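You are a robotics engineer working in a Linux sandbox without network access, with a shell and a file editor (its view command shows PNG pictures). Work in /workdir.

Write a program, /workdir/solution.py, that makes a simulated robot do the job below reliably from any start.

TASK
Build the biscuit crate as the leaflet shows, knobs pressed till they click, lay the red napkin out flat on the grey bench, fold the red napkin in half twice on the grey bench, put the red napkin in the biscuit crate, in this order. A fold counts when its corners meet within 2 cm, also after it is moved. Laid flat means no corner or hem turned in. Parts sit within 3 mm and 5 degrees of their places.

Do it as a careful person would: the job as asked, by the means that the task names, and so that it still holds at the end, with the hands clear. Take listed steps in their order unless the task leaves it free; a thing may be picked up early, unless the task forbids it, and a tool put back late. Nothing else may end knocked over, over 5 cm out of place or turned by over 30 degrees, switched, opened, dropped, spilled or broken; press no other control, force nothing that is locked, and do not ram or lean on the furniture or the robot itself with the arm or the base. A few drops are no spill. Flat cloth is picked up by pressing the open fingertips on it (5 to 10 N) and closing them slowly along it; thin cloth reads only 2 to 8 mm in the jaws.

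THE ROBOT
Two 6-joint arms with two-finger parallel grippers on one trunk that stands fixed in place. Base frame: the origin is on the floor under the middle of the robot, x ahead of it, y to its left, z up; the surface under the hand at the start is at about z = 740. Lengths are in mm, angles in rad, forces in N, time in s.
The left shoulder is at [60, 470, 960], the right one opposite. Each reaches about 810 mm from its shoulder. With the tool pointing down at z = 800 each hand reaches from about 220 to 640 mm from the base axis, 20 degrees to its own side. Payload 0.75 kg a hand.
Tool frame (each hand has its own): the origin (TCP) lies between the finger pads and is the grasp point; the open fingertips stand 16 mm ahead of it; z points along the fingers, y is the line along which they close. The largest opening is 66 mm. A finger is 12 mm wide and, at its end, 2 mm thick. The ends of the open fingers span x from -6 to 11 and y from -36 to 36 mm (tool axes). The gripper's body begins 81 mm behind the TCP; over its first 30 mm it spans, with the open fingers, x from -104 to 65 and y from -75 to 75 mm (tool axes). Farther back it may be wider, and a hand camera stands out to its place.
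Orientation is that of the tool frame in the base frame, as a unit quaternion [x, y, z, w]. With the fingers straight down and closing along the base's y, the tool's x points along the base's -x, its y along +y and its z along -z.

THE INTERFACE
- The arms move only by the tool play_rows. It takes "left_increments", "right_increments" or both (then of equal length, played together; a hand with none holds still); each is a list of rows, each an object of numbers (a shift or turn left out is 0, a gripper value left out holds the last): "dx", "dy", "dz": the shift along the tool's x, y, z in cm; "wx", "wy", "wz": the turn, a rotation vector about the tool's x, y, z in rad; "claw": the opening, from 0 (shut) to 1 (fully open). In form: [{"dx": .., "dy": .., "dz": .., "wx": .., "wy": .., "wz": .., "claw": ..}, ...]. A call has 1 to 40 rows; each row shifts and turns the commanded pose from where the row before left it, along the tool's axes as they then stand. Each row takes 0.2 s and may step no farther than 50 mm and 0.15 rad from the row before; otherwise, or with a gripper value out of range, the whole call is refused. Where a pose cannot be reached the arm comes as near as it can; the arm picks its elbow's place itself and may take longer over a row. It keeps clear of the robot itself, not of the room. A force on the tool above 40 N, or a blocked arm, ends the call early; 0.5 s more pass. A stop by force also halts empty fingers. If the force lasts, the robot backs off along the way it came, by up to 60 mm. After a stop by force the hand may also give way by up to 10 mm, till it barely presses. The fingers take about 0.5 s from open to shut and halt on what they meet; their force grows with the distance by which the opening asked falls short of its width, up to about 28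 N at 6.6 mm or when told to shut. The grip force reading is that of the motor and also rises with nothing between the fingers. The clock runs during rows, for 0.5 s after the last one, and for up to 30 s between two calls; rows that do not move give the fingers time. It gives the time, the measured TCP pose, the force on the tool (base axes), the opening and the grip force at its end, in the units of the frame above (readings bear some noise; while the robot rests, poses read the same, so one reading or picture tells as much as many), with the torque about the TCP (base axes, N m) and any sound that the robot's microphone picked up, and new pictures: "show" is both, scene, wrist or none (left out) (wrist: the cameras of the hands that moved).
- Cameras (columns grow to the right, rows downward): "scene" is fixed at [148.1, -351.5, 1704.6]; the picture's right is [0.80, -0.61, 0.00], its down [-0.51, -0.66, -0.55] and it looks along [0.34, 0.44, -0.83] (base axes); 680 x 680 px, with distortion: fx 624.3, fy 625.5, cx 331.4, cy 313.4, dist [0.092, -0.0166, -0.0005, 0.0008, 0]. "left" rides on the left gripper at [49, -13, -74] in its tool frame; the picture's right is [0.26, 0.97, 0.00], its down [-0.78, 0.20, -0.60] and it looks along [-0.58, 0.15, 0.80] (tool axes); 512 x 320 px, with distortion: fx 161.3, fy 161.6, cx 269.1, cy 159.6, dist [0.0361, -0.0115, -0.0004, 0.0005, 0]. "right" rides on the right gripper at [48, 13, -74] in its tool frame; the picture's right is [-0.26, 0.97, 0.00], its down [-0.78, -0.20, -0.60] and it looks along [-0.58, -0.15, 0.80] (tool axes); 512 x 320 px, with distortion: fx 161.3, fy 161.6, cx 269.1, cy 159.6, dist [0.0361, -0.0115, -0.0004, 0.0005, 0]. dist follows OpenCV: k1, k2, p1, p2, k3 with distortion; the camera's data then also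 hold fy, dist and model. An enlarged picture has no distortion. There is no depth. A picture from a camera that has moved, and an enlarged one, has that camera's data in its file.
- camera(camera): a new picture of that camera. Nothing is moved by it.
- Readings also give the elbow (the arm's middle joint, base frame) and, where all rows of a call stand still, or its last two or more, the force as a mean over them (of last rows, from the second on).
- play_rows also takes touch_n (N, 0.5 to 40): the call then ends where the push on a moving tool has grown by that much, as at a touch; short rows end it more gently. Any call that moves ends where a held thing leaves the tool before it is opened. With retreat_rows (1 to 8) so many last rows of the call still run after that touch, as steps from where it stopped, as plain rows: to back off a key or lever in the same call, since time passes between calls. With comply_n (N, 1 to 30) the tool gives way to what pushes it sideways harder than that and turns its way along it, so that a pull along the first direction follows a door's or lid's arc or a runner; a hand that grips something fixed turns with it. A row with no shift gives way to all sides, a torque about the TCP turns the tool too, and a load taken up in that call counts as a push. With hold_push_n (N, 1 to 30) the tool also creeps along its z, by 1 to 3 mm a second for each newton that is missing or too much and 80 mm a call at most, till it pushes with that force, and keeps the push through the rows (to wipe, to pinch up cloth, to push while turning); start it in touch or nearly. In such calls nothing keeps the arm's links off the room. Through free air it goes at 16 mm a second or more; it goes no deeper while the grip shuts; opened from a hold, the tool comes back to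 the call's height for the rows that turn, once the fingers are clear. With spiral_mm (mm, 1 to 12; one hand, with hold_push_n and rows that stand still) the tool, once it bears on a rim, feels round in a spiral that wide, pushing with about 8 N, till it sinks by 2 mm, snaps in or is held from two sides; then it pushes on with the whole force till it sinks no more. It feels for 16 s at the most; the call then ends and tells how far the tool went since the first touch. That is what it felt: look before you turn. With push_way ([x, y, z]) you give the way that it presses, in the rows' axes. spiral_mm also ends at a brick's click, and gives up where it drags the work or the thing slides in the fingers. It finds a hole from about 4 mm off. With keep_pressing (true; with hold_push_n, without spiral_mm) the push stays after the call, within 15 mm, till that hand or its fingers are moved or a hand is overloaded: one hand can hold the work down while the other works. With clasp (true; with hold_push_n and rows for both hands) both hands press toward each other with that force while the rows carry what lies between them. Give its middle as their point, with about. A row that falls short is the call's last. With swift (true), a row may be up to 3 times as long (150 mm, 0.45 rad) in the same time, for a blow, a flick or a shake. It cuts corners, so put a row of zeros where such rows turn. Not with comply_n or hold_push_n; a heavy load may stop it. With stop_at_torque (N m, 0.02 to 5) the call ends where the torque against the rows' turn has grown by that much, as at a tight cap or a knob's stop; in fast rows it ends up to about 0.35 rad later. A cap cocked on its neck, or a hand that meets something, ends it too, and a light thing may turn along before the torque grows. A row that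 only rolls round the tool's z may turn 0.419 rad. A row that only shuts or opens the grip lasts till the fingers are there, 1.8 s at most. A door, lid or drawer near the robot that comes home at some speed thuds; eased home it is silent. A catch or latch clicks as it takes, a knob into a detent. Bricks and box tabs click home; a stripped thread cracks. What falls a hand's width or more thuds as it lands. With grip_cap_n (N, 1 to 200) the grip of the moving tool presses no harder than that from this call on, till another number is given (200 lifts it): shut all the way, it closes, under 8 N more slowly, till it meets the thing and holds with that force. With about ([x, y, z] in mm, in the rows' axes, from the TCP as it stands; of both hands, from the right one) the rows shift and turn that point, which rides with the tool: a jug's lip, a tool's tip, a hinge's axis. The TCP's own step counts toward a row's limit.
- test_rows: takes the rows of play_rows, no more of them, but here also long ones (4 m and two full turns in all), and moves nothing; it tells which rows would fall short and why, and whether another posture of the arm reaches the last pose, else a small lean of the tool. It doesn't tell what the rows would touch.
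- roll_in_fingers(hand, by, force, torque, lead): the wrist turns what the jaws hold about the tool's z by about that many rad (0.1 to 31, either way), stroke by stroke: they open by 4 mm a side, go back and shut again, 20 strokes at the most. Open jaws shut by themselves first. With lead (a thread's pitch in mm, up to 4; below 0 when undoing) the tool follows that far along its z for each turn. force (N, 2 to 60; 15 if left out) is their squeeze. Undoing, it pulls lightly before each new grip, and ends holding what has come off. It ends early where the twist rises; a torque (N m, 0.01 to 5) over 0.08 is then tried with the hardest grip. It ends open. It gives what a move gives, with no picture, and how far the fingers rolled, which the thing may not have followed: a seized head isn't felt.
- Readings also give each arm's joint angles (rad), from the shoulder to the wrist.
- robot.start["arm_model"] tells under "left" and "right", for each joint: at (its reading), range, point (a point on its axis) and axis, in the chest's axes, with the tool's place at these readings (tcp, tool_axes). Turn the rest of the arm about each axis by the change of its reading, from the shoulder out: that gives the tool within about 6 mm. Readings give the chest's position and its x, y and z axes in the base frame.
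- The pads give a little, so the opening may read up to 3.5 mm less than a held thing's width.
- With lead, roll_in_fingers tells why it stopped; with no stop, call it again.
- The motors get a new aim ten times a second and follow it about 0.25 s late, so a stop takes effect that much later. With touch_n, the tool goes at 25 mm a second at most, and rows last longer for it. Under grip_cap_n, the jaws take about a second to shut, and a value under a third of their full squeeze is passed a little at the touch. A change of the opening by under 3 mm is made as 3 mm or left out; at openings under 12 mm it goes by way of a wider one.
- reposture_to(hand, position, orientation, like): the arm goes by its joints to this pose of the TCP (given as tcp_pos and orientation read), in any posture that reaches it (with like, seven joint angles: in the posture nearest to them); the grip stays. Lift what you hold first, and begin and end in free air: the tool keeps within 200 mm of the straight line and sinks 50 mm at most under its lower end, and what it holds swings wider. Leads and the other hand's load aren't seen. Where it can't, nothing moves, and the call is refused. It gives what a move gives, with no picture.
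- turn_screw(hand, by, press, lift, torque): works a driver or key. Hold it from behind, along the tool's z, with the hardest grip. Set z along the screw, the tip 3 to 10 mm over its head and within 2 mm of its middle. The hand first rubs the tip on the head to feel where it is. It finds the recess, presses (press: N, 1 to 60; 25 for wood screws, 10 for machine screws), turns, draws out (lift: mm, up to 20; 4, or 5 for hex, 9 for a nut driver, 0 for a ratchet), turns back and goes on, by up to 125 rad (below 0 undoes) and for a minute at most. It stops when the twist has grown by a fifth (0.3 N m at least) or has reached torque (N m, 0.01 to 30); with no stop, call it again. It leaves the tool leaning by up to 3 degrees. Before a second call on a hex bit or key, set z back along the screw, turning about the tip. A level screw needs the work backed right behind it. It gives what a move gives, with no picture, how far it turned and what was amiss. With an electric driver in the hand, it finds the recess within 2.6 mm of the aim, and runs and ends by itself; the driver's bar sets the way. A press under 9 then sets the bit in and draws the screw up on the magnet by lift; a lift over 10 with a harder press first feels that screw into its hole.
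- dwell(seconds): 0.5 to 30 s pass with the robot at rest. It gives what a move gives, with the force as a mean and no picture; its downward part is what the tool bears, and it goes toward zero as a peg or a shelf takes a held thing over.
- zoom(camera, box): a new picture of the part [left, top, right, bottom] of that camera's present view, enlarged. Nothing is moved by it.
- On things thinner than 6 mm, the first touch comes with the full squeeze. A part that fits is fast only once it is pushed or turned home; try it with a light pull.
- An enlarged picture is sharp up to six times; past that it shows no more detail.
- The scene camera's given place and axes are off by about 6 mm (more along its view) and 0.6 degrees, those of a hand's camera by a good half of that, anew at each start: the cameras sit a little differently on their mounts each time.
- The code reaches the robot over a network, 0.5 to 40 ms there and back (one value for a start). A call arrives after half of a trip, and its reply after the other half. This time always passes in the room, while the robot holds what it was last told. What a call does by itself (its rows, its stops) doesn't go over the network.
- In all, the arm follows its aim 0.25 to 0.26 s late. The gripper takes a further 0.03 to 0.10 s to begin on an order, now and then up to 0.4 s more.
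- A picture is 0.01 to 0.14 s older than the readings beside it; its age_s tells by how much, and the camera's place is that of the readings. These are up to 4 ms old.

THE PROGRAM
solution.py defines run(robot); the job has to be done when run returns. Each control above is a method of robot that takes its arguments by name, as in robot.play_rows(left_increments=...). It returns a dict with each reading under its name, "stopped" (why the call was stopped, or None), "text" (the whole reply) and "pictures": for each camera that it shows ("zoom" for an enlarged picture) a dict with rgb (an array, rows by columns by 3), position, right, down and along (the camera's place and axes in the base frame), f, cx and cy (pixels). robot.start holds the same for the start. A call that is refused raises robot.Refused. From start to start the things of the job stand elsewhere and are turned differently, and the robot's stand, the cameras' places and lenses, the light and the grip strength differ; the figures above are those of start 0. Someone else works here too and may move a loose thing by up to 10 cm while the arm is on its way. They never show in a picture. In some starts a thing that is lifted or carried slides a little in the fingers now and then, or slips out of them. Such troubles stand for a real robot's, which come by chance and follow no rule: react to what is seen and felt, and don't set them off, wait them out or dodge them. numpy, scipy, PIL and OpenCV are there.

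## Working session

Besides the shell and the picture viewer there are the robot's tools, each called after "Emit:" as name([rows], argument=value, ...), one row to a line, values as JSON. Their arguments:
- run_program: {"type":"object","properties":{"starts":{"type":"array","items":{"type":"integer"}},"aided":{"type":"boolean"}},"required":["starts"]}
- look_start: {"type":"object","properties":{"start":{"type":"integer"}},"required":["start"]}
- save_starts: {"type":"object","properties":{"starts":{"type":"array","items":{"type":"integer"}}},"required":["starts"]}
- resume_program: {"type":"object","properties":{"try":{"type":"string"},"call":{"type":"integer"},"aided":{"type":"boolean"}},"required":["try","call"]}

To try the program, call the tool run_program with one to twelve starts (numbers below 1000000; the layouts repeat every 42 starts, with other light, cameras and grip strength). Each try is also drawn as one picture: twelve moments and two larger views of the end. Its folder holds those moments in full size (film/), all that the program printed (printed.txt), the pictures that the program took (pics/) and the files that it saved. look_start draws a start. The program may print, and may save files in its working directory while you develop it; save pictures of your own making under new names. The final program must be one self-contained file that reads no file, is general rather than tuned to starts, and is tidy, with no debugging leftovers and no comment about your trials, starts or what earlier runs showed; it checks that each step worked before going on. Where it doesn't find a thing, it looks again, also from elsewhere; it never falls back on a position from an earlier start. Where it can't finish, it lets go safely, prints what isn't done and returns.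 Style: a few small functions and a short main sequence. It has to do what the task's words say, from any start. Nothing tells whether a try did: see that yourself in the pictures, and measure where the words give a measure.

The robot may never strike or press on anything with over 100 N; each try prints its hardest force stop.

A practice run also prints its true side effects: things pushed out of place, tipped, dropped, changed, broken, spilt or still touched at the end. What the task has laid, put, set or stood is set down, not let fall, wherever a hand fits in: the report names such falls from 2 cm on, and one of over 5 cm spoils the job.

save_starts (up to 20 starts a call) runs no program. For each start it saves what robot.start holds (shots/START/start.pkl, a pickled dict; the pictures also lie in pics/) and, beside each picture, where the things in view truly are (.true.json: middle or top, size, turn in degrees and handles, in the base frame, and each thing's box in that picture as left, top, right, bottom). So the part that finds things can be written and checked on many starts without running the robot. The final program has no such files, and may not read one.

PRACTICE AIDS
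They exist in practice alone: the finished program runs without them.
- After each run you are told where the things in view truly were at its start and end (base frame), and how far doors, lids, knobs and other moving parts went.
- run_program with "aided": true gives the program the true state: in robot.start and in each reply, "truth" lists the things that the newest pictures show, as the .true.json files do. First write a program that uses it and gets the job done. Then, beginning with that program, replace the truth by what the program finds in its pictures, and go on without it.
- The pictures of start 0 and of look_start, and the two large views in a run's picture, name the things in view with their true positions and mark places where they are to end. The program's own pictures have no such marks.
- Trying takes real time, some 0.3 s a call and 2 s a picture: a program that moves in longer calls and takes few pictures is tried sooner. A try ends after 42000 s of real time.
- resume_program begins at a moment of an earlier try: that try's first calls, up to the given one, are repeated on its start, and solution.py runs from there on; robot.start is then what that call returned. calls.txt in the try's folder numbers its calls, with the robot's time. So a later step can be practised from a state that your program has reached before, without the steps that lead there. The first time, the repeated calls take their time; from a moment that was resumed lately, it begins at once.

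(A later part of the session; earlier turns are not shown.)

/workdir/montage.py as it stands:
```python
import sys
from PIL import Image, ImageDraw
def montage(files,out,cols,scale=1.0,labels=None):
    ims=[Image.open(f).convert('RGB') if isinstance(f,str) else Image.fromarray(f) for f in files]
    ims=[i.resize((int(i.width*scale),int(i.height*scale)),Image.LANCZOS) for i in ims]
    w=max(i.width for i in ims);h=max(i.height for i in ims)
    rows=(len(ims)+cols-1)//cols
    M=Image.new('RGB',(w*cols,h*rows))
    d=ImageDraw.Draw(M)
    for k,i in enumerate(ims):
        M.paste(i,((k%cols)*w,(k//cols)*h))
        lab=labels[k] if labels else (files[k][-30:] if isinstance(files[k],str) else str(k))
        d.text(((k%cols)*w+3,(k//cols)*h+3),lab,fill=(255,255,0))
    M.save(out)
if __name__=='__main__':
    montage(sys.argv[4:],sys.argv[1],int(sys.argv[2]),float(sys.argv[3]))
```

Emit:
run_program(starts=[1,5,12,29])

```text
start 1: the program ran to its end; ended at 327 s after 381 calls; force stops 1, the hardest at 43 N; side effects: none; picture: runs/016_start1/film.png
truly, at the start (base frame, mm): crate base middle [428.0, 26.0, 779.0], turned -88.0 degrees; green fir side middle [484.0, 419.0, 773.0], turned 4.0 degrees; red star side middle [487.0, 384.0, 773.0], turned 4.0 degrees; cream arched side middle [490.0, 350.0, 784.0], turned 4.0 degrees; green fir side middle [492.0, 315.0, 773.0], turned 4.0 degrees; handle rail middle [478.0, 500.0, 781.0], turned 4.0 degrees; handle rail middle [482.0, 457.0, 781.0], turned 4.0 degrees; red corner knob middle [303.0, 522.0, 751.0], turned 95.0 degrees; red corner knob middle [303.0, 435.0, 759.0], turned 140.0 degrees; red corner knob middle [284.0, 374.0, 751.0], turned 58.0 degrees; red corner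 knob middle [369.0, 271.0, 752.0], turned -51.0 degrees; red napkin middle [483.0, -229.0, 757.0], its own corners [[441.0, -255.0, 740.0], [388.0, -229.0, 757.0], [434.0, -199.0, 771.0], [572.0, -304.0, 741.0]], 25% lying open; grey bench top [645.0, 30.0, 740.0], turned 90.0 degrees; biscuit crate top [428.0, 26.0, 749.0], turned -88.0 degrees; crate parts board middle [461.0, 403.0, 750.0], turned -86.0 degrees
truly, at the end (base frame, mm): crate base middle [403.0, 64.0, 779.0], turned -93.0 degrees; green fir side middle [398.0, -51.0, 775.0], turned 177.0 degrees; red star side middle [289.0, 70.0, 775.0], turned -93.0 degrees; cream arched side middle [518.0, 58.0, 786.0], turned 87.0 degrees; green fir side middle [411.0, 178.0, 775.0], turned -3.0 degrees; handle rail middle [397.0, -51.0, 822.0], turned 177.0 degrees; handle rail middle [410.0, 179.0, 822.0], turned -3.0 degrees; red corner knob middle [303.0, 522.0, 751.0], turned 95.0 degrees; red corner knob middle [295.0, 185.0, 823.0], turned -163.0 degrees; red corner knob middle [284.0, 374.0, 751.0], turned 58.0 degrees; red corner knob middle [369.0, 271.0, 752.0], turned -51.0 degrees; red napkin middle [483.0, -229.0, 757.0], its own corners [[441.0, -255.0, 740.0], [388.0, -229.0, 757.0], [434.0, -199.0, 771.0], [572.0, -304.0, 741.0]], 25% lying open; grey bench top [645.0, 30.0, 740.0], turned 90.0 degrees; biscuit crate top [403.0, 64.0, 749.0], turned -93.0 degrees; crate parts board middle [460.0, 403.0, 750.0], turned -86.0 degrees
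FAILED no knob can be taken

start 5: the program ran to its end; ended at 397 s after 470 calls; force stops 3, the hardest at 44 N; side effects: none; picture: runs/016_start5/film.png
truly, at the start (base frame, mm): crate base middle [435.0, 98.0, 779.0], turned -83.0 degrees; green fir side middle [469.0, 404.0, 773.0], turned 3.0 degrees; red star side middle [471.0, 369.0, 773.0], turned 3.0 degrees; cream arched side middle [473.0, 334.0, 784.0], turned 3.0 degrees; green fir side middle [475.0, 299.0, 773.0], turned 3.0 degrees; handle rail middle [465.0, 485.0, 781.0], turned 3.0 degrees; handle rail middle [467.0, 442.0, 781.0], turned 3.0 degrees; red corner knob middle [309.0, 509.0, 751.0], turned 95.0 degrees; red corner knob middle [305.0, 441.0, 759.0], turned -124.0 degrees; red corner knob middle [259.0, 345.0, 751.0], turned 161.0 degrees; red corner knob middle [330.0, 303.0, 759.0], turned -12.0 degrees; red napkin middle [483.0, -229.0, 757.0], its own corners [[441.0, -255.0, 740.0], [388.0, -229.0, 757.0], [434.0, -199.0, 771.0], [572.0, -304.0, 741.0]], 25% lying open; grey bench top [645.0, 30.0, 740.0], turned 90.0 degrees; biscuit crate top [435.0, 98.0, 749.0], turned -83.0 degrees; crate parts board middle [445.0, 387.0, 750.0], turned -87.0 degrees; biscuit crate leaflet middle [765.0, 154.0, 873.0], turned -85.0 degrees
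truly, at the end (base frame, mm): crate base middle [424.0, 90.0, 779.0], turned -91.0 degrees; green fir side middle [423.0, -25.0, 775.0], turned 179.0 degrees; red star side middle [309.0, 92.0, 775.0], turned -91.0 degrees; cream arched side middle [539.0, 89.0, 786.0], turned 89.0 degrees; green fir side middle [427.0, 205.0, 775.0], turned -1.0 degrees; handle rail middle [423.0, -25.0, 822.0], turned 179.0 degrees; handle rail middle [425.0, 205.0, 822.0], turned -1.0 degrees; red corner knob middle [309.0, 509.0, 751.0], turned 95.0 degrees; red corner knob middle [307.0, -23.0, 824.0], turned -153.0 degrees; red corner knob middle [320.0, 202.0, 825.0], turned -144.0 degrees; red corner knob middle [541.0, 203.0, 823.0], turned 118.0 degrees; red napkin middle [483.0, -229.0, 757.0], its own corners [[441.0, -255.0, 740.0], [388.0, -229.0, 757.0], [434.0, -199.0, 771.0], [572.0, -304.0, 741.0]], 25% lying open; grey bench top [645.0, 30.0, 740.0], turned 90.0 degrees; biscuit crate top [424.0, 90.0, 749.0], turned -91.0 degrees; crate parts board middle [445.0, 387.0, 750.0], turned -87.0 degrees
FAILED no knob can be taken

start 12: the program ran to its end; ended at 538 s after 572 calls; force stops 20, the hardest at 43 N; side effects: none; picture: runs/016_start12/film.png
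truly, at the start (base frame, mm): crate base middle [414.0, 117.0, 779.0], turned -93.0 degrees; green fir side middle [499.0, 408.0, 773.0], turned -5.0 degrees; red star side middle [496.0, 373.0, 773.0], turned -5.0 degrees; cream arched side middle [493.0, 338.0, 784.0], turned -5.0 degrees; green fir side middle [490.0, 303.0, 773.0], turned -5.0 degrees; handle rail middle [507.0, 488.0, 781.0], turned -5.0 degrees; handle rail middle [503.0, 446.0, 781.0], turned -5.0 degrees; red corner knob middle [275.0, 500.0, 751.0], turned -144.0 degrees; red corner knob middle [355.0, 409.0, 759.0], turned -101.0 degrees; red corner knob middle [279.0, 346.0, 751.0], turned 164.0 degrees; red corner knob middle [286.0, 292.0, 751.0], turned 69.0 degrees; red napkin middle [432.0, -273.0, 758.0], its own corners [[386.0, -296.0, 741.0], [393.0, -211.0, 791.0], [382.0, -202.0, 776.0], [509.0, -367.0, 741.0]], 25% lying open; grey bench top [645.0, 30.0, 740.0], turned 90.0 degrees; biscuit crate top [414.0, 117.0, 749.0], turned -93.0 degrees; crate parts board middle [473.0, 395.0, 750.0], turned -95.0 degrees
truly, at the end (base frame, mm): crate base middle [388.0, 53.0, 779.0], turned -90.0 degrees; green fir side middle [387.0, -62.0, 775.0], turned 180.0 degrees; red star side middle [273.0, 53.0, 775.0], turned -90.0 degrees; cream arched side middle [503.0, 53.0, 786.0], turned 90.0 degrees; green fir side middle [388.0, 168.0, 775.0], turned 0.0 degrees; handle rail middle [388.0, -62.0, 822.0], turned 180.0 degrees; handle rail middle [389.0, 168.0, 822.0], turned 0.0 degrees; red corner knob middle [275.0, 500.0, 751.0], turned -144.0 degrees; red corner knob middle [273.0, -62.0, 824.0], turned 139.0 degrees; red corner knob middle [273.0, 169.0, 824.0], turned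 129.0 degrees; red corner knob middle [286.0, 292.0, 751.0], turned 69.0 degrees; red napkin middle [432.0, -273.0, 758.0], its own corners [[386.0, -296.0, 741.0], [393.0, -211.0, 791.0], [382.0, -202.0, 776.0], [509.0, -367.0, 741.0]], 25% lying open; grey bench top [645.0, 30.0, 740.0], turned 90.0 degrees; biscuit crate top [388.0, 53.0, 749.0], turned -90.0 degrees; crate parts board middle [473.0, 395.0, 750.0], turned -95.0 degrees
FAILED not all knobs are on

start 29: the program ran to its end; ended at 471 s after 522 calls; force stops 1, the hardest at 43 N; side effects: none; picture: runs/016_start29/film.png
truly, at the start (base frame, mm): crate base middle [446.0, 82.0, 779.0], turned -92.0 degrees; green fir side middle [475.0, 405.0, 773.0], turned 0.0 degrees; red star side middle [475.0, 370.0, 773.0], turned 0.0 degrees; cream arched side middle [475.0, 335.0, 784.0], turned 0.0 degrees; green fir side middle [475.0, 300.0, 773.0], turned 0.0 degrees; handle rail middle [475.0, 486.0, 781.0], turned 0.0 degrees; handle rail middle [475.0, 443.0, 781.0], turned 0.0 degrees; red corner knob middle [310.0, 470.0, 762.0], turned -90.0 degrees; red corner knob middle [418.0, 258.0, 751.0], turned -155.0 degrees; red corner knob middle [324.0, 391.0, 759.0], turned 116.0 degrees; red corner knob middle [310.0, 310.0, 762.0], turned -90.0 degrees; red napkin middle [433.0, -210.0, 756.0], its own corners [[394.0, -251.0, 741.0], [335.0, -190.0, 742.0], [381.0, -106.0, 741.0], [548.0, -275.0, 741.0]], 33% lying open; grey bench top [645.0, 30.0, 740.0], turned 90.0 degrees; biscuit crate top [446.0, 82.0, 749.0], turned -92.0 degrees; crate parts board middle [450.0, 390.0, 750.0], turned -90.0 degrees
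truly, at the end (base frame, mm): crate base middle [412.0, 82.0, 779.0], turned -97.0 degrees; green fir side middle [400.0, -32.0, 775.0], turned 173.0 degrees; red star side middle [298.0, 95.0, 775.0], turned -97.0 degrees; cream arched side middle [527.0, 68.0, 786.0], turned 83.0 degrees; green fir side middle [426.0, 196.0, 775.0], turned -7.0 degrees; handle rail middle [400.0, -32.0, 822.0], turned 173.0 degrees; handle rail middle [426.0, 196.0, 822.0], turned -7.0 degrees; red corner knob middle [285.0, -19.0, 824.0], turned 82.0 degrees; red corner knob middle [418.0, 258.0, 751.0], turned -155.0 degrees; red corner knob middle [540.0, 183.0, 823.0], turned 102.0 degrees; red corner knob middle [311.0, 209.0, 823.0], turned -81.0 degrees; red napkin middle [433.0, -210.0, 756.0], its own corners [[394.0, -251.0, 741.0], [335.0, -190.0, 742.0], [381.0, -106.0, 741.0], [548.0, -275.0, 741.0]], 33% lying open; grey bench top [645.0, 30.0, 740.0], turned 90.0 degrees; biscuit crate top [412.0, 82.0, 749.0], turned -97.0 degrees; crate parts board middle [449.0, 390.0, 750.0], turned -90.0 degrees
FAILED no knob can be taken
```

```bash
cd /workdir; for s in 1 5; do echo "#### $s"; sed -n '/CHECKPOINT walls/,$p' runs/016_start$s/log.txt | cut -c1-420; done
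```

```text
#### 1
 280 #324 CHECKPOINT walls
 280 #324 == knob 4
 283 #330 knob [291.7 524.1 756. ] 0.49 [295.9 530.2 748.7] tilt 100.94 21.65
 283 #332 knob [295.5 446.3 756. ] 0.81 [295.7 444.4 756.4] tilt 79.12 -123.46
 283 #334 knob [273.  378.3 756. ] 0.77 [277.  382.6 748.5] tilt 81.66 -67.31
 283 #336 knob [360.1 277.  756. ] 0.90 [362.6 279.3 750.2] tilt 103.42 -138.34
 283 #337 crate 0 0.73 [-0.   0.2 -0.1]
 283 #337 plan 7.48
 292 #341 pick 0.81 [ 1.5 -0.1  0.4] [ 1.4 -1.  -0.1] tool [ 0.4  0.2 -0.9] [0.4 0.8 0.4]
 294 #342 at l p [291.2 435.9 765.3] err [ 1.5 -0.3 -0.2] [-0.1 -0.   0.5] F [-3.   3.3  6. ] w 31.70
 296 #343 shut l p [291.7 435.4 765.4] err [ 2.  -0.7 -0.1] [-0.1 -0.2  0.5] F [-3.   2.2  5.8] w 20.80
 299 #345 lifted l p [287.3 439.1 901.9] err [-2.4  3.  -3.1] [ 0.  -0.   0.1] F [ 0.1  0.8 -7.7] w 20.80
 299 #345 seat [288.7 192.8 806.6] tool [ 0.8 -0.3 -0.6] [-0.6  0.2 -0.8]
 299 #346    REFUSED swing left [-0.5 -0.4  2.6  0.7  0.8  1.1] [-1.2 -0.   2.5 -1.5 -0.7  0.9]
 301 #348    REFUSED swing left [-0.9 -0.3  2.5 -0.4  0.1  1. ] [-1.2 -0.   2.5 -1.5 -0.7  0.9]
 308 #355   peg 0.48 [0.7, 0.77] moved [ 0.2  0.3  1.2 -1.   0.5 -0. ] off [ 0.2 -0.2 27.8] axis [0.6 1.4] err [ 0.  -0.4  1.7] F [ 1.8 -1.3  5.3]
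 312 #360   peg 0.48 [0.67, 0.72] moved [-0.3 -0.1 -0.2  0.3  0.5 -0. ] off [ 0.1 -0.4 16.8] axis [ 0.6 -0.2] err [ 0.5 -0.3  1. ] F [-1.7  5.7  4.2]
 316 #364   peg 0.61 [0.78, 0.71] moved [-1.1  0.5 -0.1  2.   3.4  0. ] off [-0.2 -0.3  4.3] axis [ 3. -2.] err [ 0.7 -0.8  1.4] F [ 2.8 -1.   4.7]
 318 #365    STOP play_rows stopped in row 8 (left hand): the force on the tool passed its limit at 43 N (the readings are from after the stop); the commanded pose is now the mea
 318 #365    SOUND heard: snap
 318 #365 PRESS ['clock: 318.2', 'left_tcp_pos: [291.5, 179.4, 820.7]', 'left_orientation: [0.19, 0.861, -0.073, 0.467]', 'left_wrist_force: [-4.8, 0.8, 1.2]', 'left_mean force: [-3.9, 7.99, 19.44]', 'left_torque: [-0.09, -0.4, 0.15]', 'left_width: 19.5', 'left_grasp_force: 26.0', 'left_joint angles: [1.25, 0.358, 0.0, 2.508, 1.059, -0.826, -0.353]', 'left_elbow: [110.8, 316.9, 1220.0]', "left joints allow a turn abo
 319 #368   peg 0.06 [0.86, 0.71] moved [ 0.3  0.5  0.4 -1.2  0.7 -0.1] off [ 5.1 -1.5 -8.8] axis [-1.7  2.6] err [-0.1 -0.  -0. ] F [-3.7  0.3  0.6]
 321 #369 opened l p [285.8 191.  823.4] err [-0.1 -2.1  1.2] [ 0.  -0.2 -0.4] F [-2.2  2.5  0.1] w 31.50
 322 #370 == knob 3
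 326 #376 knob [291.7 524.1 756. ] 0.41 [296.1 530.3 748.6] tilt 101.76 22.30
 326 #378 knob [273.  378.4 756. ] 0.75 [276.8 382.5 748.5] tilt 81.44 -66.85
 326 #380 knob [360.1 277.  756. ] 0.91 [362.6 279.5 750.2] tilt 103.36 -137.95
 326 #381 crate 0 0.57 [ 0.4 -0.  -0. ]
 326 #381 plan inf
 326 #381 plan rest inf
 326 #381 FAILED no knob can be taken
#### 5
 270 #323 CHECKPOINT walls
 270 #323 == knob 4
 273 #329 knob [290.3 491.4 756. ] 0.76 [293.7 501.1 747. ] tilt 80.63 152.20
 273 #331 knob [287.6 433.6 756. ] 0.91 [289.1 431.7 756.4] tilt 82.10 -22.49
 273 #333 knob [315.4 295.7 756. ] 0.74 [315.1 293.  757.1] tilt 81.23 -137.11
 273 #335 knob [240.2 326.5 756. ] 0.58 [243.  334.7 748.4] tilt 3.92 115.89
 273 #336 crate 0 0.66 [-0.1 -0.7 -0. ]
 273 #336 plan 0.62
 282 #340 pick 0.50 [ 2.2  3.7 -0.3] [-3.3  1.9 -0.2] tool [-0.1  0.1 -1. ] [-0.4  0.9  0.1]
 284 #341 at l p [248.3 333.7 763.4] err [ 1.2 -0.9  1.7] [-0.1 -0.2 -0.1] F [ 3.2 -1.8  5.1] w 31.70
 286 #342 shut l p [248.1 333.7 763.2] err [ 1.  -0.9  1.5] [-0.1 -0.2 -0.1] F [ 1.5 -2.5 12.8] w 20.80
 289 #344 lifted l p [245.3 335.7 903.2] err [-1.7  1.1 -1.8] [ 0.   0.1 -0.2] F [-0.8 -0.9 -7.6] w 20.80
 289 #344 seat [288.6 191.8 806.6] tool [-0.2  0.  -1. ] [-1.   0.1  0.2]
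 294 #350   peg 0.23 [0.79, 0.79] moved [-1.2 -1.2 -0.4  1.7 -1.3  0. ] off [-0.9 -1.9 25.5] axis [-1.6 -1.8] err [ 0.2 -0.7  1. ] F [ 2.  -1.8  3.1]
 298 #355   peg 0.23 [0.81, 0.8] moved [ 0.  -0.1 -0.1  0.1 -0.2  0. ] off [ 1.  -0.5 16. ] axis [-0.3  0.2] err [ 1.  -0.3  0. ] F [ 1.4 -0.6  4. ]
 302 #359   peg 0.21 [0.84, 0.8] moved [-0.2 -0.2 -0.  -0.3 -0.1 -0. ] off [ 0.9 -0.2  6.8] axis [-0.3  0.4] err [1.  0.1 3.9] F [ 1.1 -0.4 14. ]
 305 #360    STOP play_rows stopped in row 10 (left hand): the force on the tool passed its limit at 44 N (the readings are from after the stop); the commanded pose is now the me
 305 #360 PRESS ['clock: 304.6', 'left_tcp_pos: [314.9, 201.4, 823.6]', 'left_orientation: [0.097, 0.989, -0.023, -0.106]', 'left_wrist_force: [-0.9, 0.5, 6.1]', 'left_mean force: [2.71, 0.27, 21.41]', 'left_torque: [0.05, -0.18, 0.01]', 'left_width: 17.4', 'left_grasp_force: 24.2', 'left_joint angles: [0.724, 0.394, 0.0, 1.887, 0.19, 1.016, 0.415]', 'left_elbow: [187.1, 357.1, 1214.3]', "left joints allow a turn abo
 306 #363   peg 0.04 [0.78, 0.76] moved [ 0.3 -0.1 -0.3  0.2  0.7 -0. ] off [  5.6  -3.4 -11.1] axis [-0.4  1. ] err [-0.   0.   0.2] F [-0.3  0.1  3.7]
 307 #364 opened l p [300.5 189.1 824.3] err [ 0.1 -1.6  0.9] [-0.4 -0.1  0. ] F [ 2.7 -5.   2.3] w 32.50
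 308 #365 == knob 3
 312 #371 knob [290.3 491.4 756. ] 0.16 [296.7 499.1 745.9] tilt 82.66 156.69
 312 #373 knob [287.7 433.6 756. ] 0.90 [289.1 431.6 756.6] tilt 82.10 -22.45
 312 #375 knob [321.  283.5 756. ] 0.73 [315.2 293.  757.1] tilt 81.24 -137.09
 315 #381 knob [290.4 491.4 756. ] 0.90 [298.3 519.6 732.1] tilt 77.74 155.54
 315 #382 crate 0 0.68 [ 0.2 -0.2 -0. ]
 315 #382 plan 4.02
 321 #386 pick 1.00 [2.3 0.5 0.4] [0.1 0.5 0.4] tool [-0.5  0.2 -0.8] [-0.8  0.3  0.6]
 323 #387 at l p [302.4 427.4 764.5] err [-0.2 -0.1  0. ] [ 0.  -0.1 -0. ] F [-8.9  2.2  4.6] w 32.00
 325 #388 shut l p [303.1 427.5 763.8] err [ 0.5 -0.  -0.7] [-0.  -0.3  0. ] F [-5.2  0.9  5.8] w 20.80
 328 #390 lifted l p [302.6 427.4 903. ] err [ 0.1 -0.1 -2. ] [ 0.1 -0.1  0.2] F [-1.5  1.  -6.1] w 20.80
 328 #390 seat [290.2 -38.3 806.6] tool [ 0.7 -0.1 -0.7] [-0.7  0.1 -0.7]
 335 #396   peg 0.79 [0.61, 0.82] moved [-1.9 -1.9  0.4 -0.2  0.6  0. ] off [-3.  -2.7 24.3] axis [0.7 0.2] err [-1.1 -0.8 -1.1] F [ 0.7 -2.3  3.6]
 339 #401   peg 0.81 [0.69, 0.78] moved [-0.3 -0.6  0.  -0.1  0.4 -0. ] off [-1.8 -0.7 15.9] axis [0.6 0.4] err [-1.5 -0.  -0.2] F [ 0.9 -2.7  3.6]
 343 #405   peg 0.68 [0.84, 0.85] moved [ 0.   0.4 -0.1  0.6 -0.3 -0. ] off [-0.3  0.7  1.8] axis [-0.1 -0.8] err [-0.2  0.2 -1.1] F [-1.  3.  4.]
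 346 #406    STOP play_rows stopped in row 10 (left hand): the force on the tool passed its limit at 40 N (the readings are from after the stop); the commanded pose is now the me
 346 #406 PRESS ['clock: 345.6', 'left_tcp_pos: [305.6, -28.1, 822.9]', 'left_orientation: [0.088, 0.9, -0.007, 0.428]', 'left_wrist_force: [-0.5, 0.2, 2.8]', 'left_mean force: [-6.06, 14.68, 18.17]', 'left_torque: [-0.07, 0.07, -0.07]', 'left_width: 19.0', 'left_grasp_force: 24.2', 'left_joint angles: [1.381, 0.771, 0.0, 1.459, -1.117, 0.962, 1.894]', 'left_elbow: [107.0, 223.0, 1133.2]', "left joints allow a turn a
 347 #409   peg 0.05 [0.72, 0.68] moved [ 0.3  0.1 -0.1 -0.4  0.8 -0. ] off [ 5.2 -2.8 -9.6] axis [-0.9  1.5] err [-0.   0.   0.1] F [-0.8  1.6  1.2]
 348 #410 opened l p [290.  -38.  823.3] err [-0.2 -0.2  0.1] [ 0.2  0.1 -0.3] F [-0.1 -1.2 -1.6] w 32.00
 349 #411 == knob 2
 354 #417 knob [290.3 491.4 756. ] 0.18 [296.7 499.3 746. ] tilt 81.79 155.92
 354 #419 knob [315.8 297.9 756. ] 0.73 [315.2 293.4 756.8] tilt 81.29 -137.24
 354 #421 knob [329.6 252.5 756. ] 0.04 [323.7 261.8 750.9] tilt 81.49 -71.21
 354 #423 knob [309.6 105.4 756. ] 0.16 [297.7  94.1 759.2] tilt 164.26 3.57
 357 #429 knob [290.4 491.5 756. ] 0.90 [298.3 519.6 732.1] tilt 77.71 155.50
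 357 #430 crate 0 0.65 [-0.5 -0.7  0.3]
 357 #430 plan 4.41
 363 #434 pick 0.97 [1.1 0.3 0.3] [ 0.4 -0.4  0.2] tool [ 0.3  0.2 -0.9] [0.7 0.6 0.4]
 365 #435 at l p [308.5 287.  766.3] err [-0.3  0.3  0. ] [0.2 0.1 0.4] F [-0.8 -0.1  4. ] w 32.00
 367 #436 shut l p [308.9 286.7 766.1] err [ 0.1  0.  -0.2] [-0.1 -0.   0.3] F [ 0.7 -3.6  7.8] w 20.80
 370 #438 lifted l p [307.2 288.7 903.2] err [-1.6  2.  -1.8] [-0.1  0.5  0. ] F [-1.6 -0.2 -8.2] w 20.80
 370 #438 seat [517.8 193.  806.6] tool [ 0.6 -0.7 -0.5] [-0.3  0.4 -0.9]
 370 #439    REFUSED swing left [-0.8 -0.   2.2  0.4  1.   1.4] [-0.3  0.4  2.   1.2 -0.5 -0.8]
 372 #441    REFUSED swing left [-0.6  0.1  2.1  0.8  0.3  0.3] [-0.3  0.4  2.   1.2 -0.5 -0.8]
 378 #448   peg 0.77 [0.64, 0.9] moved [-3.4  0.9 -2.2  1.   0.5  0. ] off [-2.7  1.2 22.8] axis [ 0.6 -1.1] err [ 0.8  0.2 -0. ] F [ 1.9 -2.1  3.3]
 382 #453   peg 0.80 [0.63, 0.88] moved [-0.3  0.3 -0.   0.3  0.7  0. ] off [ 0.3  0.5 16.4] axis [ 0.7 -0.5] err [0.6 0.  0.4] F [-7.8  2.8  4.4]
 386 #457   peg 0.81 [0.82, 0.87] moved [-0.4  0.1  0.1  0.4  0.   0. ] off [0.3 0.7 3.6] axis [-0.1 -0.4] err [0.6 0.6 0.6] F [-5.2  2.2  4.4]
 389 #458    STOP play_rows stopped in row 12 (left hand): the force on the tool passed its limit at 40 N (the readings are from after the stop); the commanded pose is now the me
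 389 #458    SOUND heard: snap
 389 #458 PRESS ['clock: 389.3', 'left_tcp_pos: [538.7, 202.7, 822.6]', 'left_orientation: [0.393, 0.739, -0.205, 0.508]', 'left_wrist_force: [3.5, -0.8, -0.9]', 'left_mean force: [-16.01, 7.94, 21.34]', 'left_torque: [-0.01, -0.23, -0.08]', 'left_width: 18.5', 'left_grasp_force: 23.8', 'left_joint angles: [0.339, 0.658, 0.0, 1.953, -0.775, -0.728, 0.293]', 'left_elbow: [277.1, 394.1, 1161.1]', "left joints allow a t
 390 #461   peg 0.05 [0.26, 0.75] moved [-0.2 -0.2  0.3  0.6 -0.4  0.1] off [ 12.3  -6.7 -11.4] axis [-4.5  2.3] err [0. 0. 0.] F [ 2.4 -0.2 -1.4]
 392 #462 opened l p [526.4 193.2 821.9] err [-0.2  0.1 -0.1] [-0.   0.3  0. ] F [-6.2  2.7 -0.8] w 32.50
 393 #463 == knob 1
 397 #469 knob [290.3 491.3 756. ] 0.48 [294.2 500.2 747.2] tilt 79.48 154.14
 397 #470 crate 0 0.62 [ 2.6  2.3 -1.1]
 397 #470 plan inf
 397 #470 plan rest inf
 397 #470 FAILED no knob can be taken
```

```bash
cd /workdir && for s in 12 29; do echo "#### $s"; sed -n '/CHECKPOINT walls/,$p' runs/016_start$s/log.txt | grep -v -E "PRESS|lifted|opened| at l|crate 0" | cut -c1-175 | head -64; done; grep -h PRESS runs/016_start5/log.txt | head -2 | cut -c400-1500
```

```text
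#### 12
 272 #312 CHECKPOINT walls
 272 #312 == knob 4
 276 #318 knob [287.4 514.1 756. ] 0.91 [290.1 520.9 747.4] tilt 81.77 90.71
 276 #320 knob [369.7 430.4 756. ] 0.80 [369.2 428.1 757.9] tilt 81.66 133.25
 276 #322 knob [291.3 361.  756. ] 0.92 [293.7 364.5 749.9] tilt 81.80 37.91
 276 #324 knob [297.7 309.4 756. ] 0.84 [300.4 311.5 749.9] tilt 81.80 -56.96
 276 #325 plan 3.79
 285 #329 pick 0.99 [ 0.6  0.8 -0.3] [-0.7 -0.7  0.2] tool [ 0.4 -0.5 -0.8] [ 0.5 -0.6  0.6]
 289 #331 shut l p [363.  439.2 765.8] err [1.9 1.1 1.4] [ 0.1 -0.3 -0.2] F [-3.7 -2.7  5.8] w 20.90
 292 #333 seat [287.6 -40.7 806.6] tool [ 0.6 -0.2 -0.7] [-0.7  0.2 -0.7]
 299 #339   peg 0.50 [0.55, 0.61] moved [ 1.8  0.2  1.8  0.9  1.9 -0. ] off [ 1.  -0.3 26.7] axis [ 2.  -0.7] err [-0.6 -0.5 -0.1] F [ 0.7 -0.4  3.5]
 303 #344   peg 0.73 [0.62, 0.66] moved [ 2.7 -0.8  0.2 -0.6 -1.  -0. ] off [ 2.4 -0.4 14.5] axis [-0.8  0.5] err [-0.2  0.4 -1.7] F [-0.6 -0.4  3.4]
 307 #348   peg 0.69 [0.51, 0.69] moved [-0.2  0.4  0.2  0.4  0.1  0. ] off [-0.4  0.4  3. ] axis [-0.  -0.1] err [-0.3  0.1 -0.2] F [ 0.4 -1.3  3.5]
 310 #352   peg 0.70 [0.6, 0.7] moved [-1.4  1.3  0.5  1.3  2.7 -0. ] off [-0.2 -0.4  0.9] axis [ 1.9 -0.5] err [ 0.1 -0.1  0. ] F [-3.3  5.3 13.7]
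 312 #354 == knob 3
 317 #360 knob [287.4 514.3 756. ] 0.90 [290.1 521.  747.4] tilt 81.76 90.73
 317 #362 knob [291.4 361.1 756. ] 0.94 [293.7 364.6 749.8] tilt 81.76 37.93
 317 #364 knob [297.7 309.4 756. ] 0.86 [300.4 311.5 749.9] tilt 81.75 -56.98
 317 #365 plan 3.92
 325 #369 pick 0.97 [ 0.8  0.9 -0.6] [-1.2  1.3  0.7] tool [-0.4 -0.3 -0.8] [-0.7 -0.5  0.6]
 329 #371 shut l p [306.9 372.7 757.4] err [ 3.1 -0.2  0.6] [-0.1 -0.5  0.1] F [-1.3  0.9  8. ] w 20.90
 332 #373 seat [289.3 189.  806.6] tool [ 0.6 -0.4 -0.7] [-0.6  0.4 -0.7]
 332 #374    REFUSED swing left [-0.2  0.1  2.2 -0.4  1.3 -0.6] [-1.2 -0.1  2.5 -1.6 -0.5  1.1]
 334 #376    REFUSED swing left [-0.7 -0.1  2.3 -1.   0.4  0.3] [-1.2 -0.1  2.5 -1.6 -0.5  1.1]
 340 #383   peg 0.50 [0.66, 0.73] moved [ 0.7  0.1 -2.2  0.2  1.5 -0. ] off [-1.1 -2.2 25.7] axis [1.3 0.4] err [-1.9 -2.   2.9] F [ 0.5 -2.   5.1]
 344 #388   peg 0.54 [0.65, 0.67] moved [ 0.3 -0.2 -0.3  0.1  0.2 -0. ] off [ 0.5  0.5 16.6] axis [0.4 0. ] err [0.3 0.7 1. ] F [ 1.7 -0.8  5.6]
 348 #392   peg 0.69 [0.73, 0.7] moved [-0.3  0.6  0.4  3.2  3.3  0. ] off [ 2.5 -2.4  9.2] axis [ 2.2 -2.5] err [ 2.2 -2.7  5.6] F [ 0.3  1.8 14.6]
 356 #396   peg 0.70 [0.74, 0.65] moved [ 0.3  0.2  0.5  1.5 -0.7 -0. ] off [0.3 0.3 1.5] axis [-0.9 -2. ] err [-0.  -0.1 -2. ] F [-1.7 -1.3  2.8]
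 358 #400   peg 0.70 [0.75, 0.68] moved [-1.   1.1  1.2  3.2  2.  -0. ] off [-0.1  0.1  1. ] axis [ 1.9 -2.7] err [ 0.   0.  -0.1] F [-4.8  6.2 16.5]
 360 #402 == knob 2
 364 #408 knob [287.4 514.1 756. ] 0.91 [290.1 520.9 747.4] tilt 81.77 90.75
 364 #410 knob [297.7 309.4 756. ] 0.84 [300.5 311.5 749.9] tilt 81.77 -57.07
 364 #411 plan 5.64
 368 #412    STOP reposture_to stopped (left hand): the arm was blocked (hand on something outside); the commanded pose is now the measured one
 369 #413    STOP play_rows stopped in row 4 (left hand): the force on the tool passed its limit at 40 N (the readings are from after the stop); the commanded pose is now the 
 370 #415 pick 0.56 [ 1.5 -1.8 -0.4] [-0.5  0.1 -0.5] tool [ 0.  -0.6 -0.8] [ 0.  -0.8  0.6]
 373 #416    STOP play_rows stopped in row 13 (left hand): the force on the tool passed its limit at 40 N (the readings are from after the stop); the commanded pose is now the
 375 #417 shut l p [306.3 507.9 851.8] err [0.1 0.1 0.1] [ 0.1 -0.1  0. ] F [-1.2 -5.4 -3.6] w 0.00
 377 #419 == knob 2
 381 #425 knob [287.4 514.1 756. ] 0.90 [290.1 520.9 747.4] tilt 81.76 90.75
 381 #427 knob [297.7 309.3 756. ] 0.84 [300.4 311.5 749.9] tilt 81.84 -56.91
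 381 #428 plan 5.69
 385 #429    STOP reposture_to stopped (left hand): the arm was blocked (hand on something outside); the commanded pose is now the measured one
 386 #430    STOP play_rows stopped in row 5 (left hand): the force on the tool passed its limit at 40 N (the readings are from after the stop); the commanded pose is now the 
 388 #432 pick 0.66 [ 1.4 -1.7 -0.3] [-0.4  0.1 -0.4] tool [ 0.  -0.6 -0.8] [ 0.  -0.8  0.6]
 390 #433    STOP play_rows stopped in row 12 (left hand): the force on the tool passed its limit at 40 N (the readings are from after the stop); the commanded pose is now the
 392 #434 shut l p [307.7 507.2 847. ] err [ 0.3  0.1 -0.1] [ 0.1 -0.1  0. ] F [-1.8 -3.1 -1.9] w 0.00
 394 #436 == knob 2
 398 #442 knob [287.4 514.2 756. ] 0.91 [290.1 521.  747.4] tilt 81.75 90.79
 398 #444 knob [297.7 309.3 756. ] 0.85 [300.4 311.5 749.8] tilt 81.89 -57.02
 398 #445 plan 5.77
 402 #446    STOP reposture_to stopped (left hand): the arm was blocked; the commanded pose is now the measured one
 403 #447    STOP play_rows stopped in row 5 (left hand): the force on the tool passed its limit at 40 N (the readings are from after the stop); the commanded pose is now the 
 404 #449 pick 0.67 [ 1.4 -1.7 -0.3] [-0.3  0.1 -0.5] tool [ 0.  -0.6 -0.8] [ 0.  -0.8  0.6]
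 407 #450    STOP play_rows stopped in row 12 (left hand): the force on the tool passed its limit at 40 N (the readings are from after the stop); the commanded pose is now the
 409 #451 shut l p [306.1 507.5 855.3] err [0.  0.  0.1] [-0.1 -0.1 -0. ] F [ 0.8 -2.2 -2.9] w 0.00
 411 #453 == knob 2
 415 #459 knob [287.4 514.1 756. ] 0.88 [290.1 520.9 747.4] tilt 81.78 90.74
 415 #461 knob [297.7 309.4 756. ] 0.85 [300.5 311.6 749.8] tilt 81.80 -56.97
 415 #462 plan 5.59
 420 #464    STOP play_rows stopped in row 3 (left hand): the force on the tool passed its limit at 40 N (the readings are from after the stop); the commanded pose is now the 
 421 #466 pick 0.98 [ 1.5 -1.5  0.6] [-0.1  0.1 -0.6] tool [ 0.  -0.4 -0.9] [ 0.  -0.9  0.4]
 425 #467    STOP play_rows stopped in row 18 (left hand): the force on the tool passed its limit at 40 N (the readings are from after the stop); the commanded pose is now the
 427 #468 shut l p [301.3 520.4 835.5] err [-0.1 -0.1  0.1] [ 0.  0. -0.] F [ 1.8 -4.4 -1.5] w 0.00
#### 29
 318 #370 CHECKPOINT walls
 318 #370 == knob 4
 321 #376 knob [292.2 464.4 756. ] 0.94 [291.8 460.4 759.8] tilt 2.06 82.49
 321 #378 knob [306.4 383.1 756. ] 0.88 [306.8 381.7 756.9] tilt 81.89 -9.56
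 321 #380 knob [293.5 304.4 756. ] 0.93 [293.  300.7 760. ] tilt 0.80 75.26
 321 #382 knob [396.8 256.  756. ] 0.29 [396.7 258.5 760.6] tilt 126.38 60.55
 321 #383 plan 0.29
 330 #387 pick 0.80 [-1.  -0.   0.8] [-0.1 -0.8  0. ] tool [-0. -0. -1.] [-0.9  0.5 -0. ]
 334 #389 shut l p [295.4 298.2 775. ] err [ 0.8 -1.1 -0. ] [-0.1 -0.2  0. ] F [ 3.  -1.4 12.6] w 20.60
 337 #391 seat [291.1 198.2 806.6] tool [ 0.  0. -1.] [-0.9  0.3  0. ]
 342 #397   peg 0.54 [0.76, 0.92] moved [-0.8  0.9 -0.7  0.7  1.2 -0. ] off [ 0.1 -0.4 24.6] axis [ 1.1 -0.5] err [ 0.9 -1.2  0.4] F [ 1.1 -0.8  4.2]
 346 #402   peg 0.67 [0.76, 0.92] moved [ 0.1  0.1 -0.1  0.5  0.2  0. ] off [ 0.3  0.4 16.8] axis [-0.  -0.5] err [0.1 0.3 0.9] F [ 0.5 -0.1  4. ]
 350 #406   peg 0.62 [0.88, 0.91] moved [-0.   0.1 -0.2 -0.2  0.2  0. ] off [-0.8  0.4  3. ] axis [0.2 0.2] err [-0.8  0.3  0.3] F [ 2.9 -1.   4.7]
 354 #407    SOUND heard: snap
 354 #410   peg 0.34 [0.9, 0.85] moved [ 0.6  0.8  1.2 -1.3  1.6 -0.1] off [ 3.7 -0.7 -4.9] axis [0.3 2.2] err [ 0.1  0.  -0.2] F [-7.   9.4 33.1]
 357 #412 == knob 3
 361 #418 knob [291.7 464.7 756. ] 0.92 [291.4 460.8 759.9] tilt 2.13 79.05
 361 #420 knob [305.6 383.6 756. ] 0.89 [306.  382.1 757. ] tilt 81.85 -9.79
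 361 #422 knob [397.3 255.8 756. ] 0.57 [400.9 250.  751.9] tilt 127.41 71.34
 361 #423 plan 0.51
 369 #427 pick 0.83 [-0.6 -0.2 -1. ] [ 1.2 -1.   0. ] tool [-0.1 -0.  -1. ] [-1.  -0.1  0.1]
 373 #429 shut l p [295.7 461.7 772.3] err [ 0.8  0.2 -0.5] [-0.2 -0.3  0.3] F [ 4.   0.4 10.7] w 20.80
 376 #431 seat [270.  -31.  806.6] tool [ 0.1  0.  -1. ] [1.  0.2 0.1]
 382 #437   peg 0.69 [0.67, 0.86] moved [ 0.5 -0.1  0.4 -1.2 -0.8 -0. ] off [-0.1  1.  24.4] axis [-0.8  0.9] err [-0.6  0.9 -1. ] F [ 0.7 -1.3  3.5]
 386 #442   peg 0.62 [0.8, 0.78] moved [ 0.1 -0.1  0.   0.  -0.3  0. ] off [-1.6  0.3 14.9] axis [-0.1  0.3] err [-1.6  0.6 -1. ] F [-0.7 -1.8  3.5]
 391 #446   peg 0.51 [0.84, 0.75] moved [-1.9 -0.   0.5 -0.8  5.5 -0.1] off [ 2.4 -0.4  9.4] axis [5.  1.1] err [ 4.  -0.3  5.8] F [ 3.  -6.2 14.8]
 398 #450   peg 0.26 [0.71, 0.75] moved [-0.9 -0.3  0.6 -2.5  1.5 -0. ] off [ 5.6 -0.1  4.1] axis [1.1 2.8] err [6.3 0.3 0.4] F [ 4.4 -7.3  9.5]
 402 #454   peg 0.09 [0.56, 0.38] moved [-1.  -0.3  0.2  0.7 -2.6  0.1] off [  3.4  -3.8 -10.1] axis [-3.2  0.7] err [-0.  0.  0.] F [-1.   4.7 33.9]
 405 #456 == knob 2
 409 #462 knob [305.4 383.6 756. ] 0.89 [305.7 382.3 756.8] tilt 81.73 -9.87
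 409 #464 knob [397.  256.5 756. ] 0.29 [397.2 257.9 759.6] tilt 125.84 60.52
 409 #465 plan 3.96
 416 #469 pick 1.00 [-0.3 -0.5  0.1] [0.1 0.9 0.1] tool [-0.5  0.1 -0.8] [-0.8  0.1  0.6]
 420 #471 shut l p [318.9 378.  764.8] err [ 1.7 -1.8  0.4] [-0.3 -0.1  0.2] F [-3.   1.4  6.5] w 20.60
 423 #473 seat [519.  176.1 806.6] tool [ 0.3 -0.7 -0.7] [-0.3  0.6 -0.7]
 430 #479   peg 0.85 [0.77, 0.89] moved [ 1.4 -0.7 -4.3  1.1 -1.1  0. ] off [ 0.2 -1.9 19.1] axis [-1.2 -1.2] err [-1.3 -1.3 -1.6] F [1.8 0.3 3.2]
 434 #484   peg 0.83 [0.86, 0.89] moved [ 0.2 -0.1 -0.1 -0.5 -0.2  0. ] off [-0.9  2.6 13.7] axis [0.1 0.1] err [-0.9  2.5 -2.1] F [-3.5  1.   3.4]
 438 #488   peg 0.85 [0.88, 0.88] moved [-0.4  0.1  0.1  0.5  0.1  0. ] off [ 2.3 -1.  10. ] axis [-0.3 -0. ] err [ 2.4 -0.9  6.8] F [-5.4  4.2 10.1]
 445 #492   peg 0.87 [0.88, 0.89] moved [-0.6  0.5  0.2  2.   1.   0. ] off [ 2.5 -1.2 10. ] axis [ 0.5 -1.4] err [ 2.8 -1.4  6.6] F [ 2.3 -0.4  9.2]
 451 #498   peg 0.89 [0.71, 0.9] moved [-0.5  0.3  0.   2.   1.1 -0. ] off [-1.7 -1.3 26.7] axis [ 1.  -1.8] err [-1.2 -1.5  1.7] F [1.7 0.3 4.6]
 455 #503   peg 0.86 [0.74, 0.9] moved [0.  0.2 0.2 0.4 0.2 0. ] off [ 0.7  1.5 15.9] axis [ 0.1 -0.5] err [ 0.6  1.2 -0.3] F [0.  0.4 3.1]
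 459 #507   peg 0.76 [0.88, 0.88] moved [ 0.2 -0.  -0.  -0.5 -0.4  0. ] off [-0.2  0.7  2.2] axis [-0.2  0.3] err [-0.2  0.6 -0.8] F [-3.3  0.8  4. ]
 462 #508    STOP play_rows stopped in row 14 (left hand): the force on the tool passed its limit at 43 N (the readings are from after the stop); the commanded pose is now the
 462 #508    SOUND heard: snap
 463 #511   peg 0.08 [0.42, 0.72] moved [-0.6 -0.3 -0.   0.7 -1.3  0.1] off [  8.6  -7.4 -12.7] axis [-4.4  1.5] err [0. 0. 0.] F [ 0.2 -0.5  0.3]
 466 #513 == knob 1
 470 #519 knob [553.9 231.5 756. ] 0.20 [549.9 218.4 760.4] tilt 97.90 58.00
 470 #521 knob [396.5 256.1 756. ] 0.27 [396.3 259.2 760.8] tilt 124.42 60.35
 470 #522 plan inf
 470 #522 plan rest inf
 470 #522 FAILED no knob can be taken
ints allow a turn about the tool's z of: [3.491, -2.618]", 'stops so far: 1, the hardest at 44 N', 'stopped in row 10 (left hand): the force on the tool passed its limit at 44 N (the readings are from after the stop); the commanded pose is now the measured one']
joints allow a turn about the tool's z of: [2.094, -1.047]", 'stops so far: 2, the hardest at 44 N', 'stopped in row 10 (left hand): the force on the tool passed its limit at 40 N (the readings are from after the stop); the commanded pose is now the measured one']
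```

```bash
cd /workdir/runs/016_start5 && python3 ../../montage.py /tmp/k.png 2 0.8 v0335_knob.jpg v0371_knob.jpg v0381_knob.jpg v0340_pick.jpg v0359_peg.jpg v0363_peg.jpg v0405_peg.jpg v0409_peg.jpg v0457_peg.jpg v0461_peg.jpg
```

```text
(no output)
```

View /tmp/k.png

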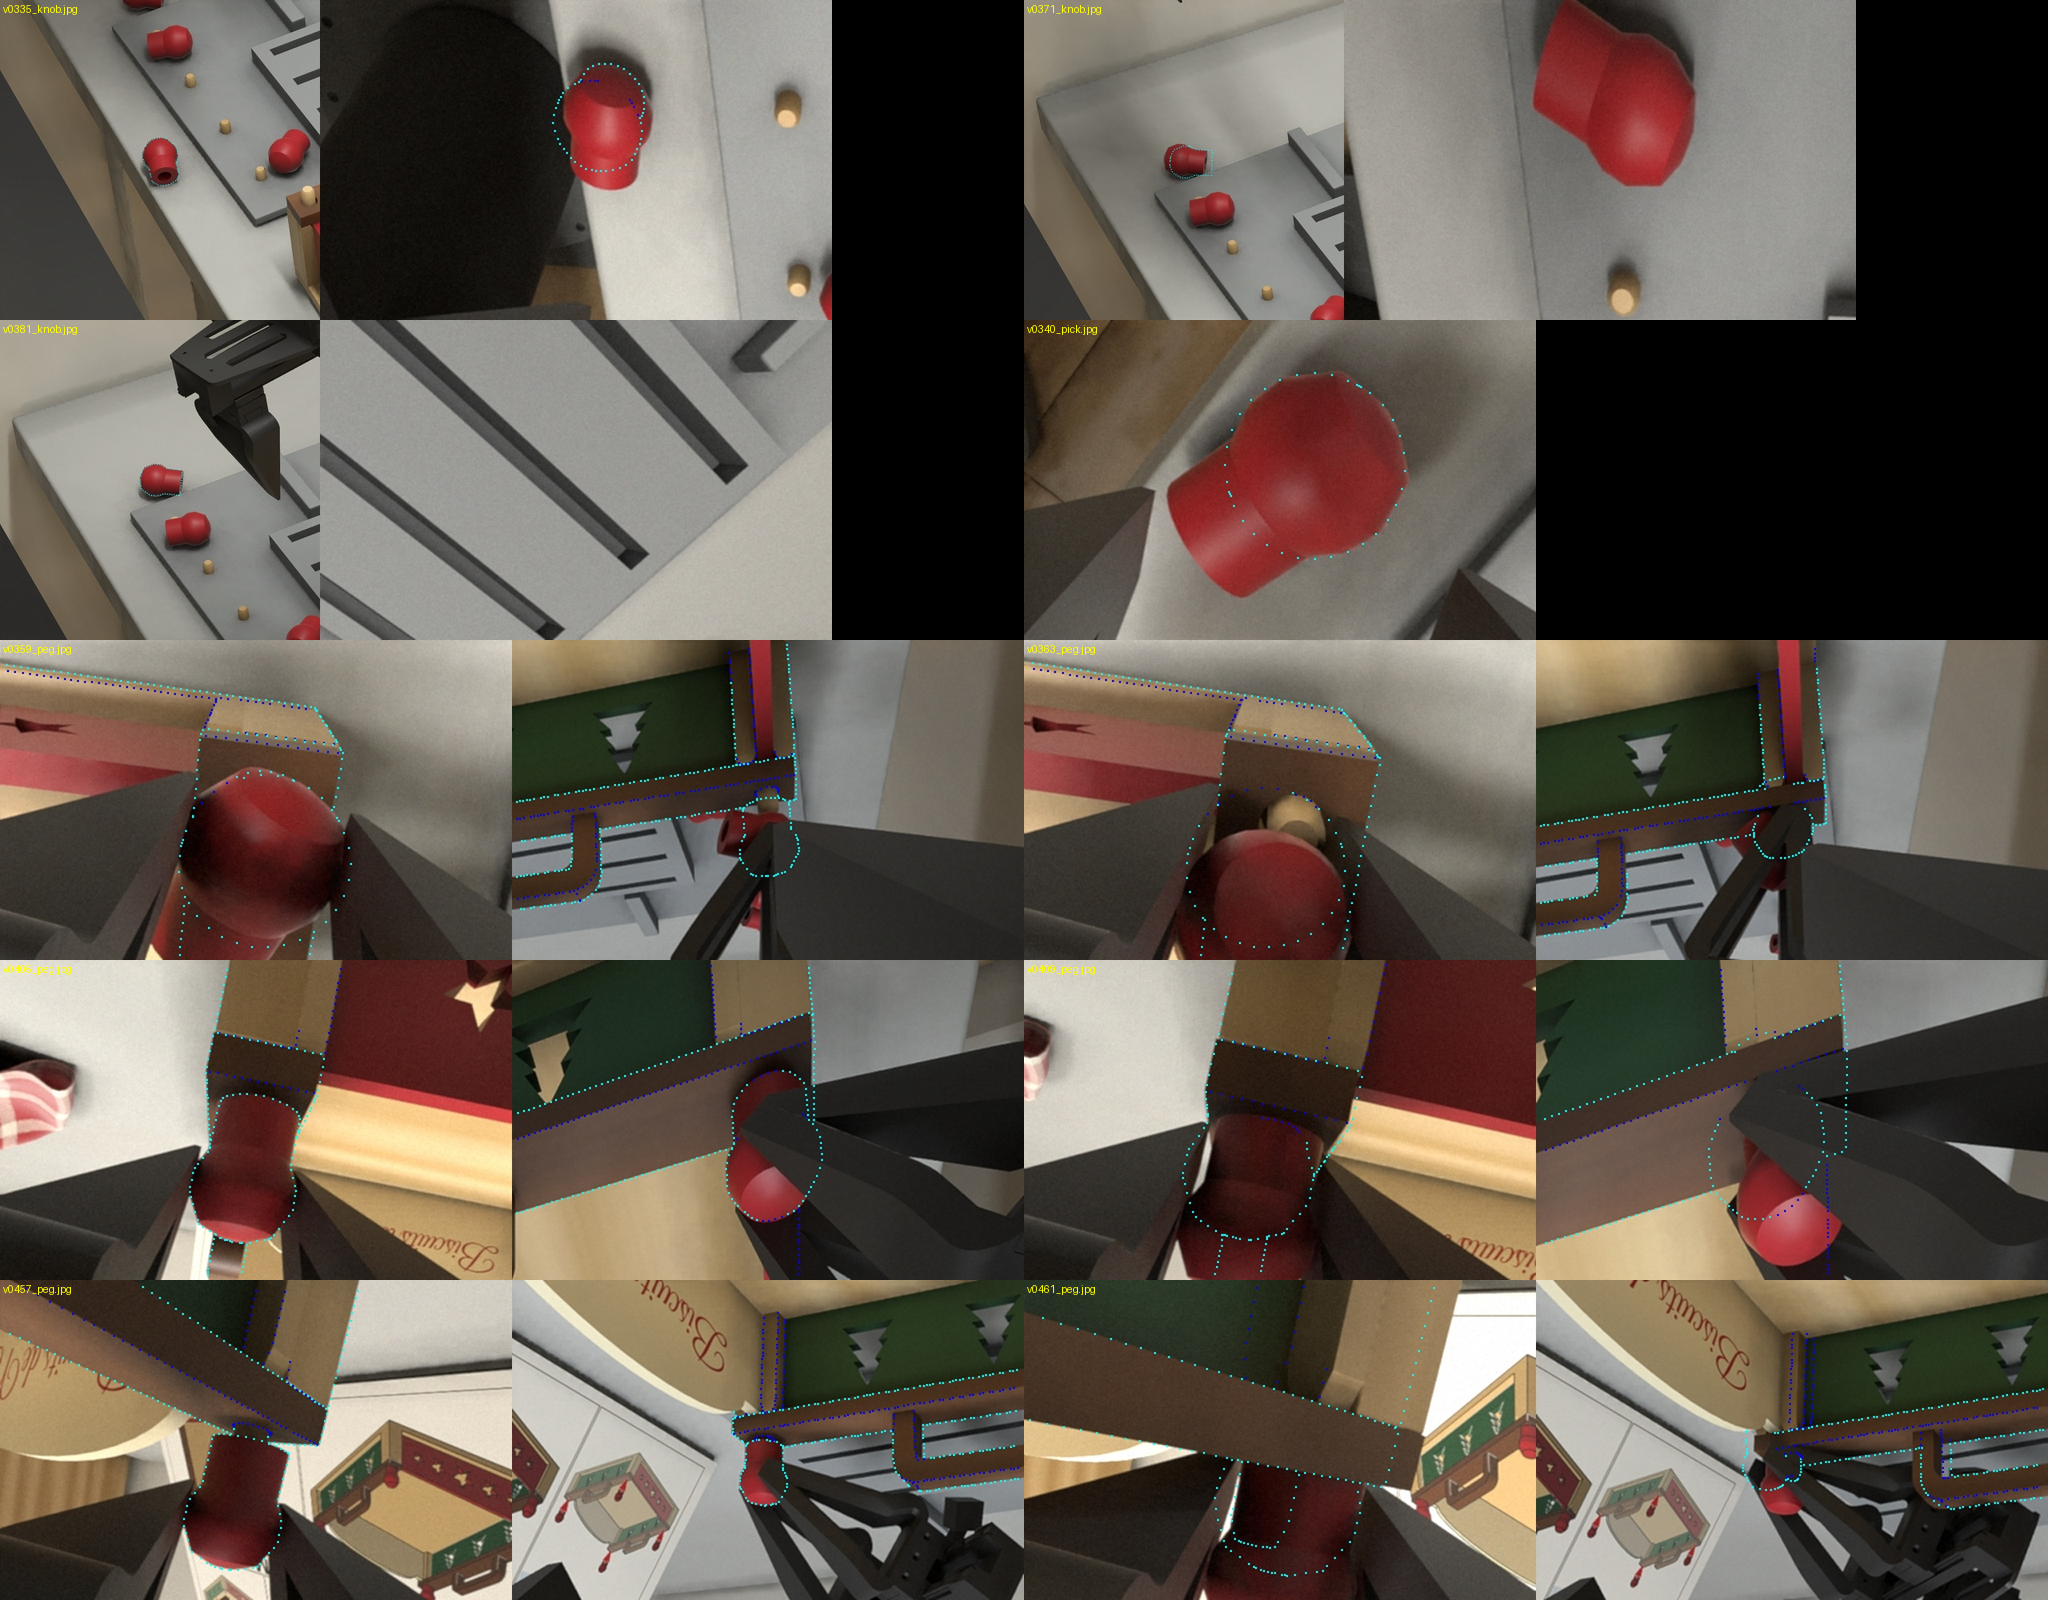

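```bash
cd /workdir && python3 montage.py /tmp/k.png 3 0.9 runs/016_start12/film/*0[89]*.* runs/016_start12/film/*10*.* shots/12/pics/000_scene.png shots/12/pics/000_left.png shots/5/pics/000_left.png 2>&1 | tail -1; ls runs/016_start12/film
```

```text
00_0s.png
01_25s.png
02_54s.png
03_76s.png
04_102s.png
05_128s.png
06_173s.png
07_215s.png
08_268s.png
09_334s.png
10_437s.png
11_538s.png
```

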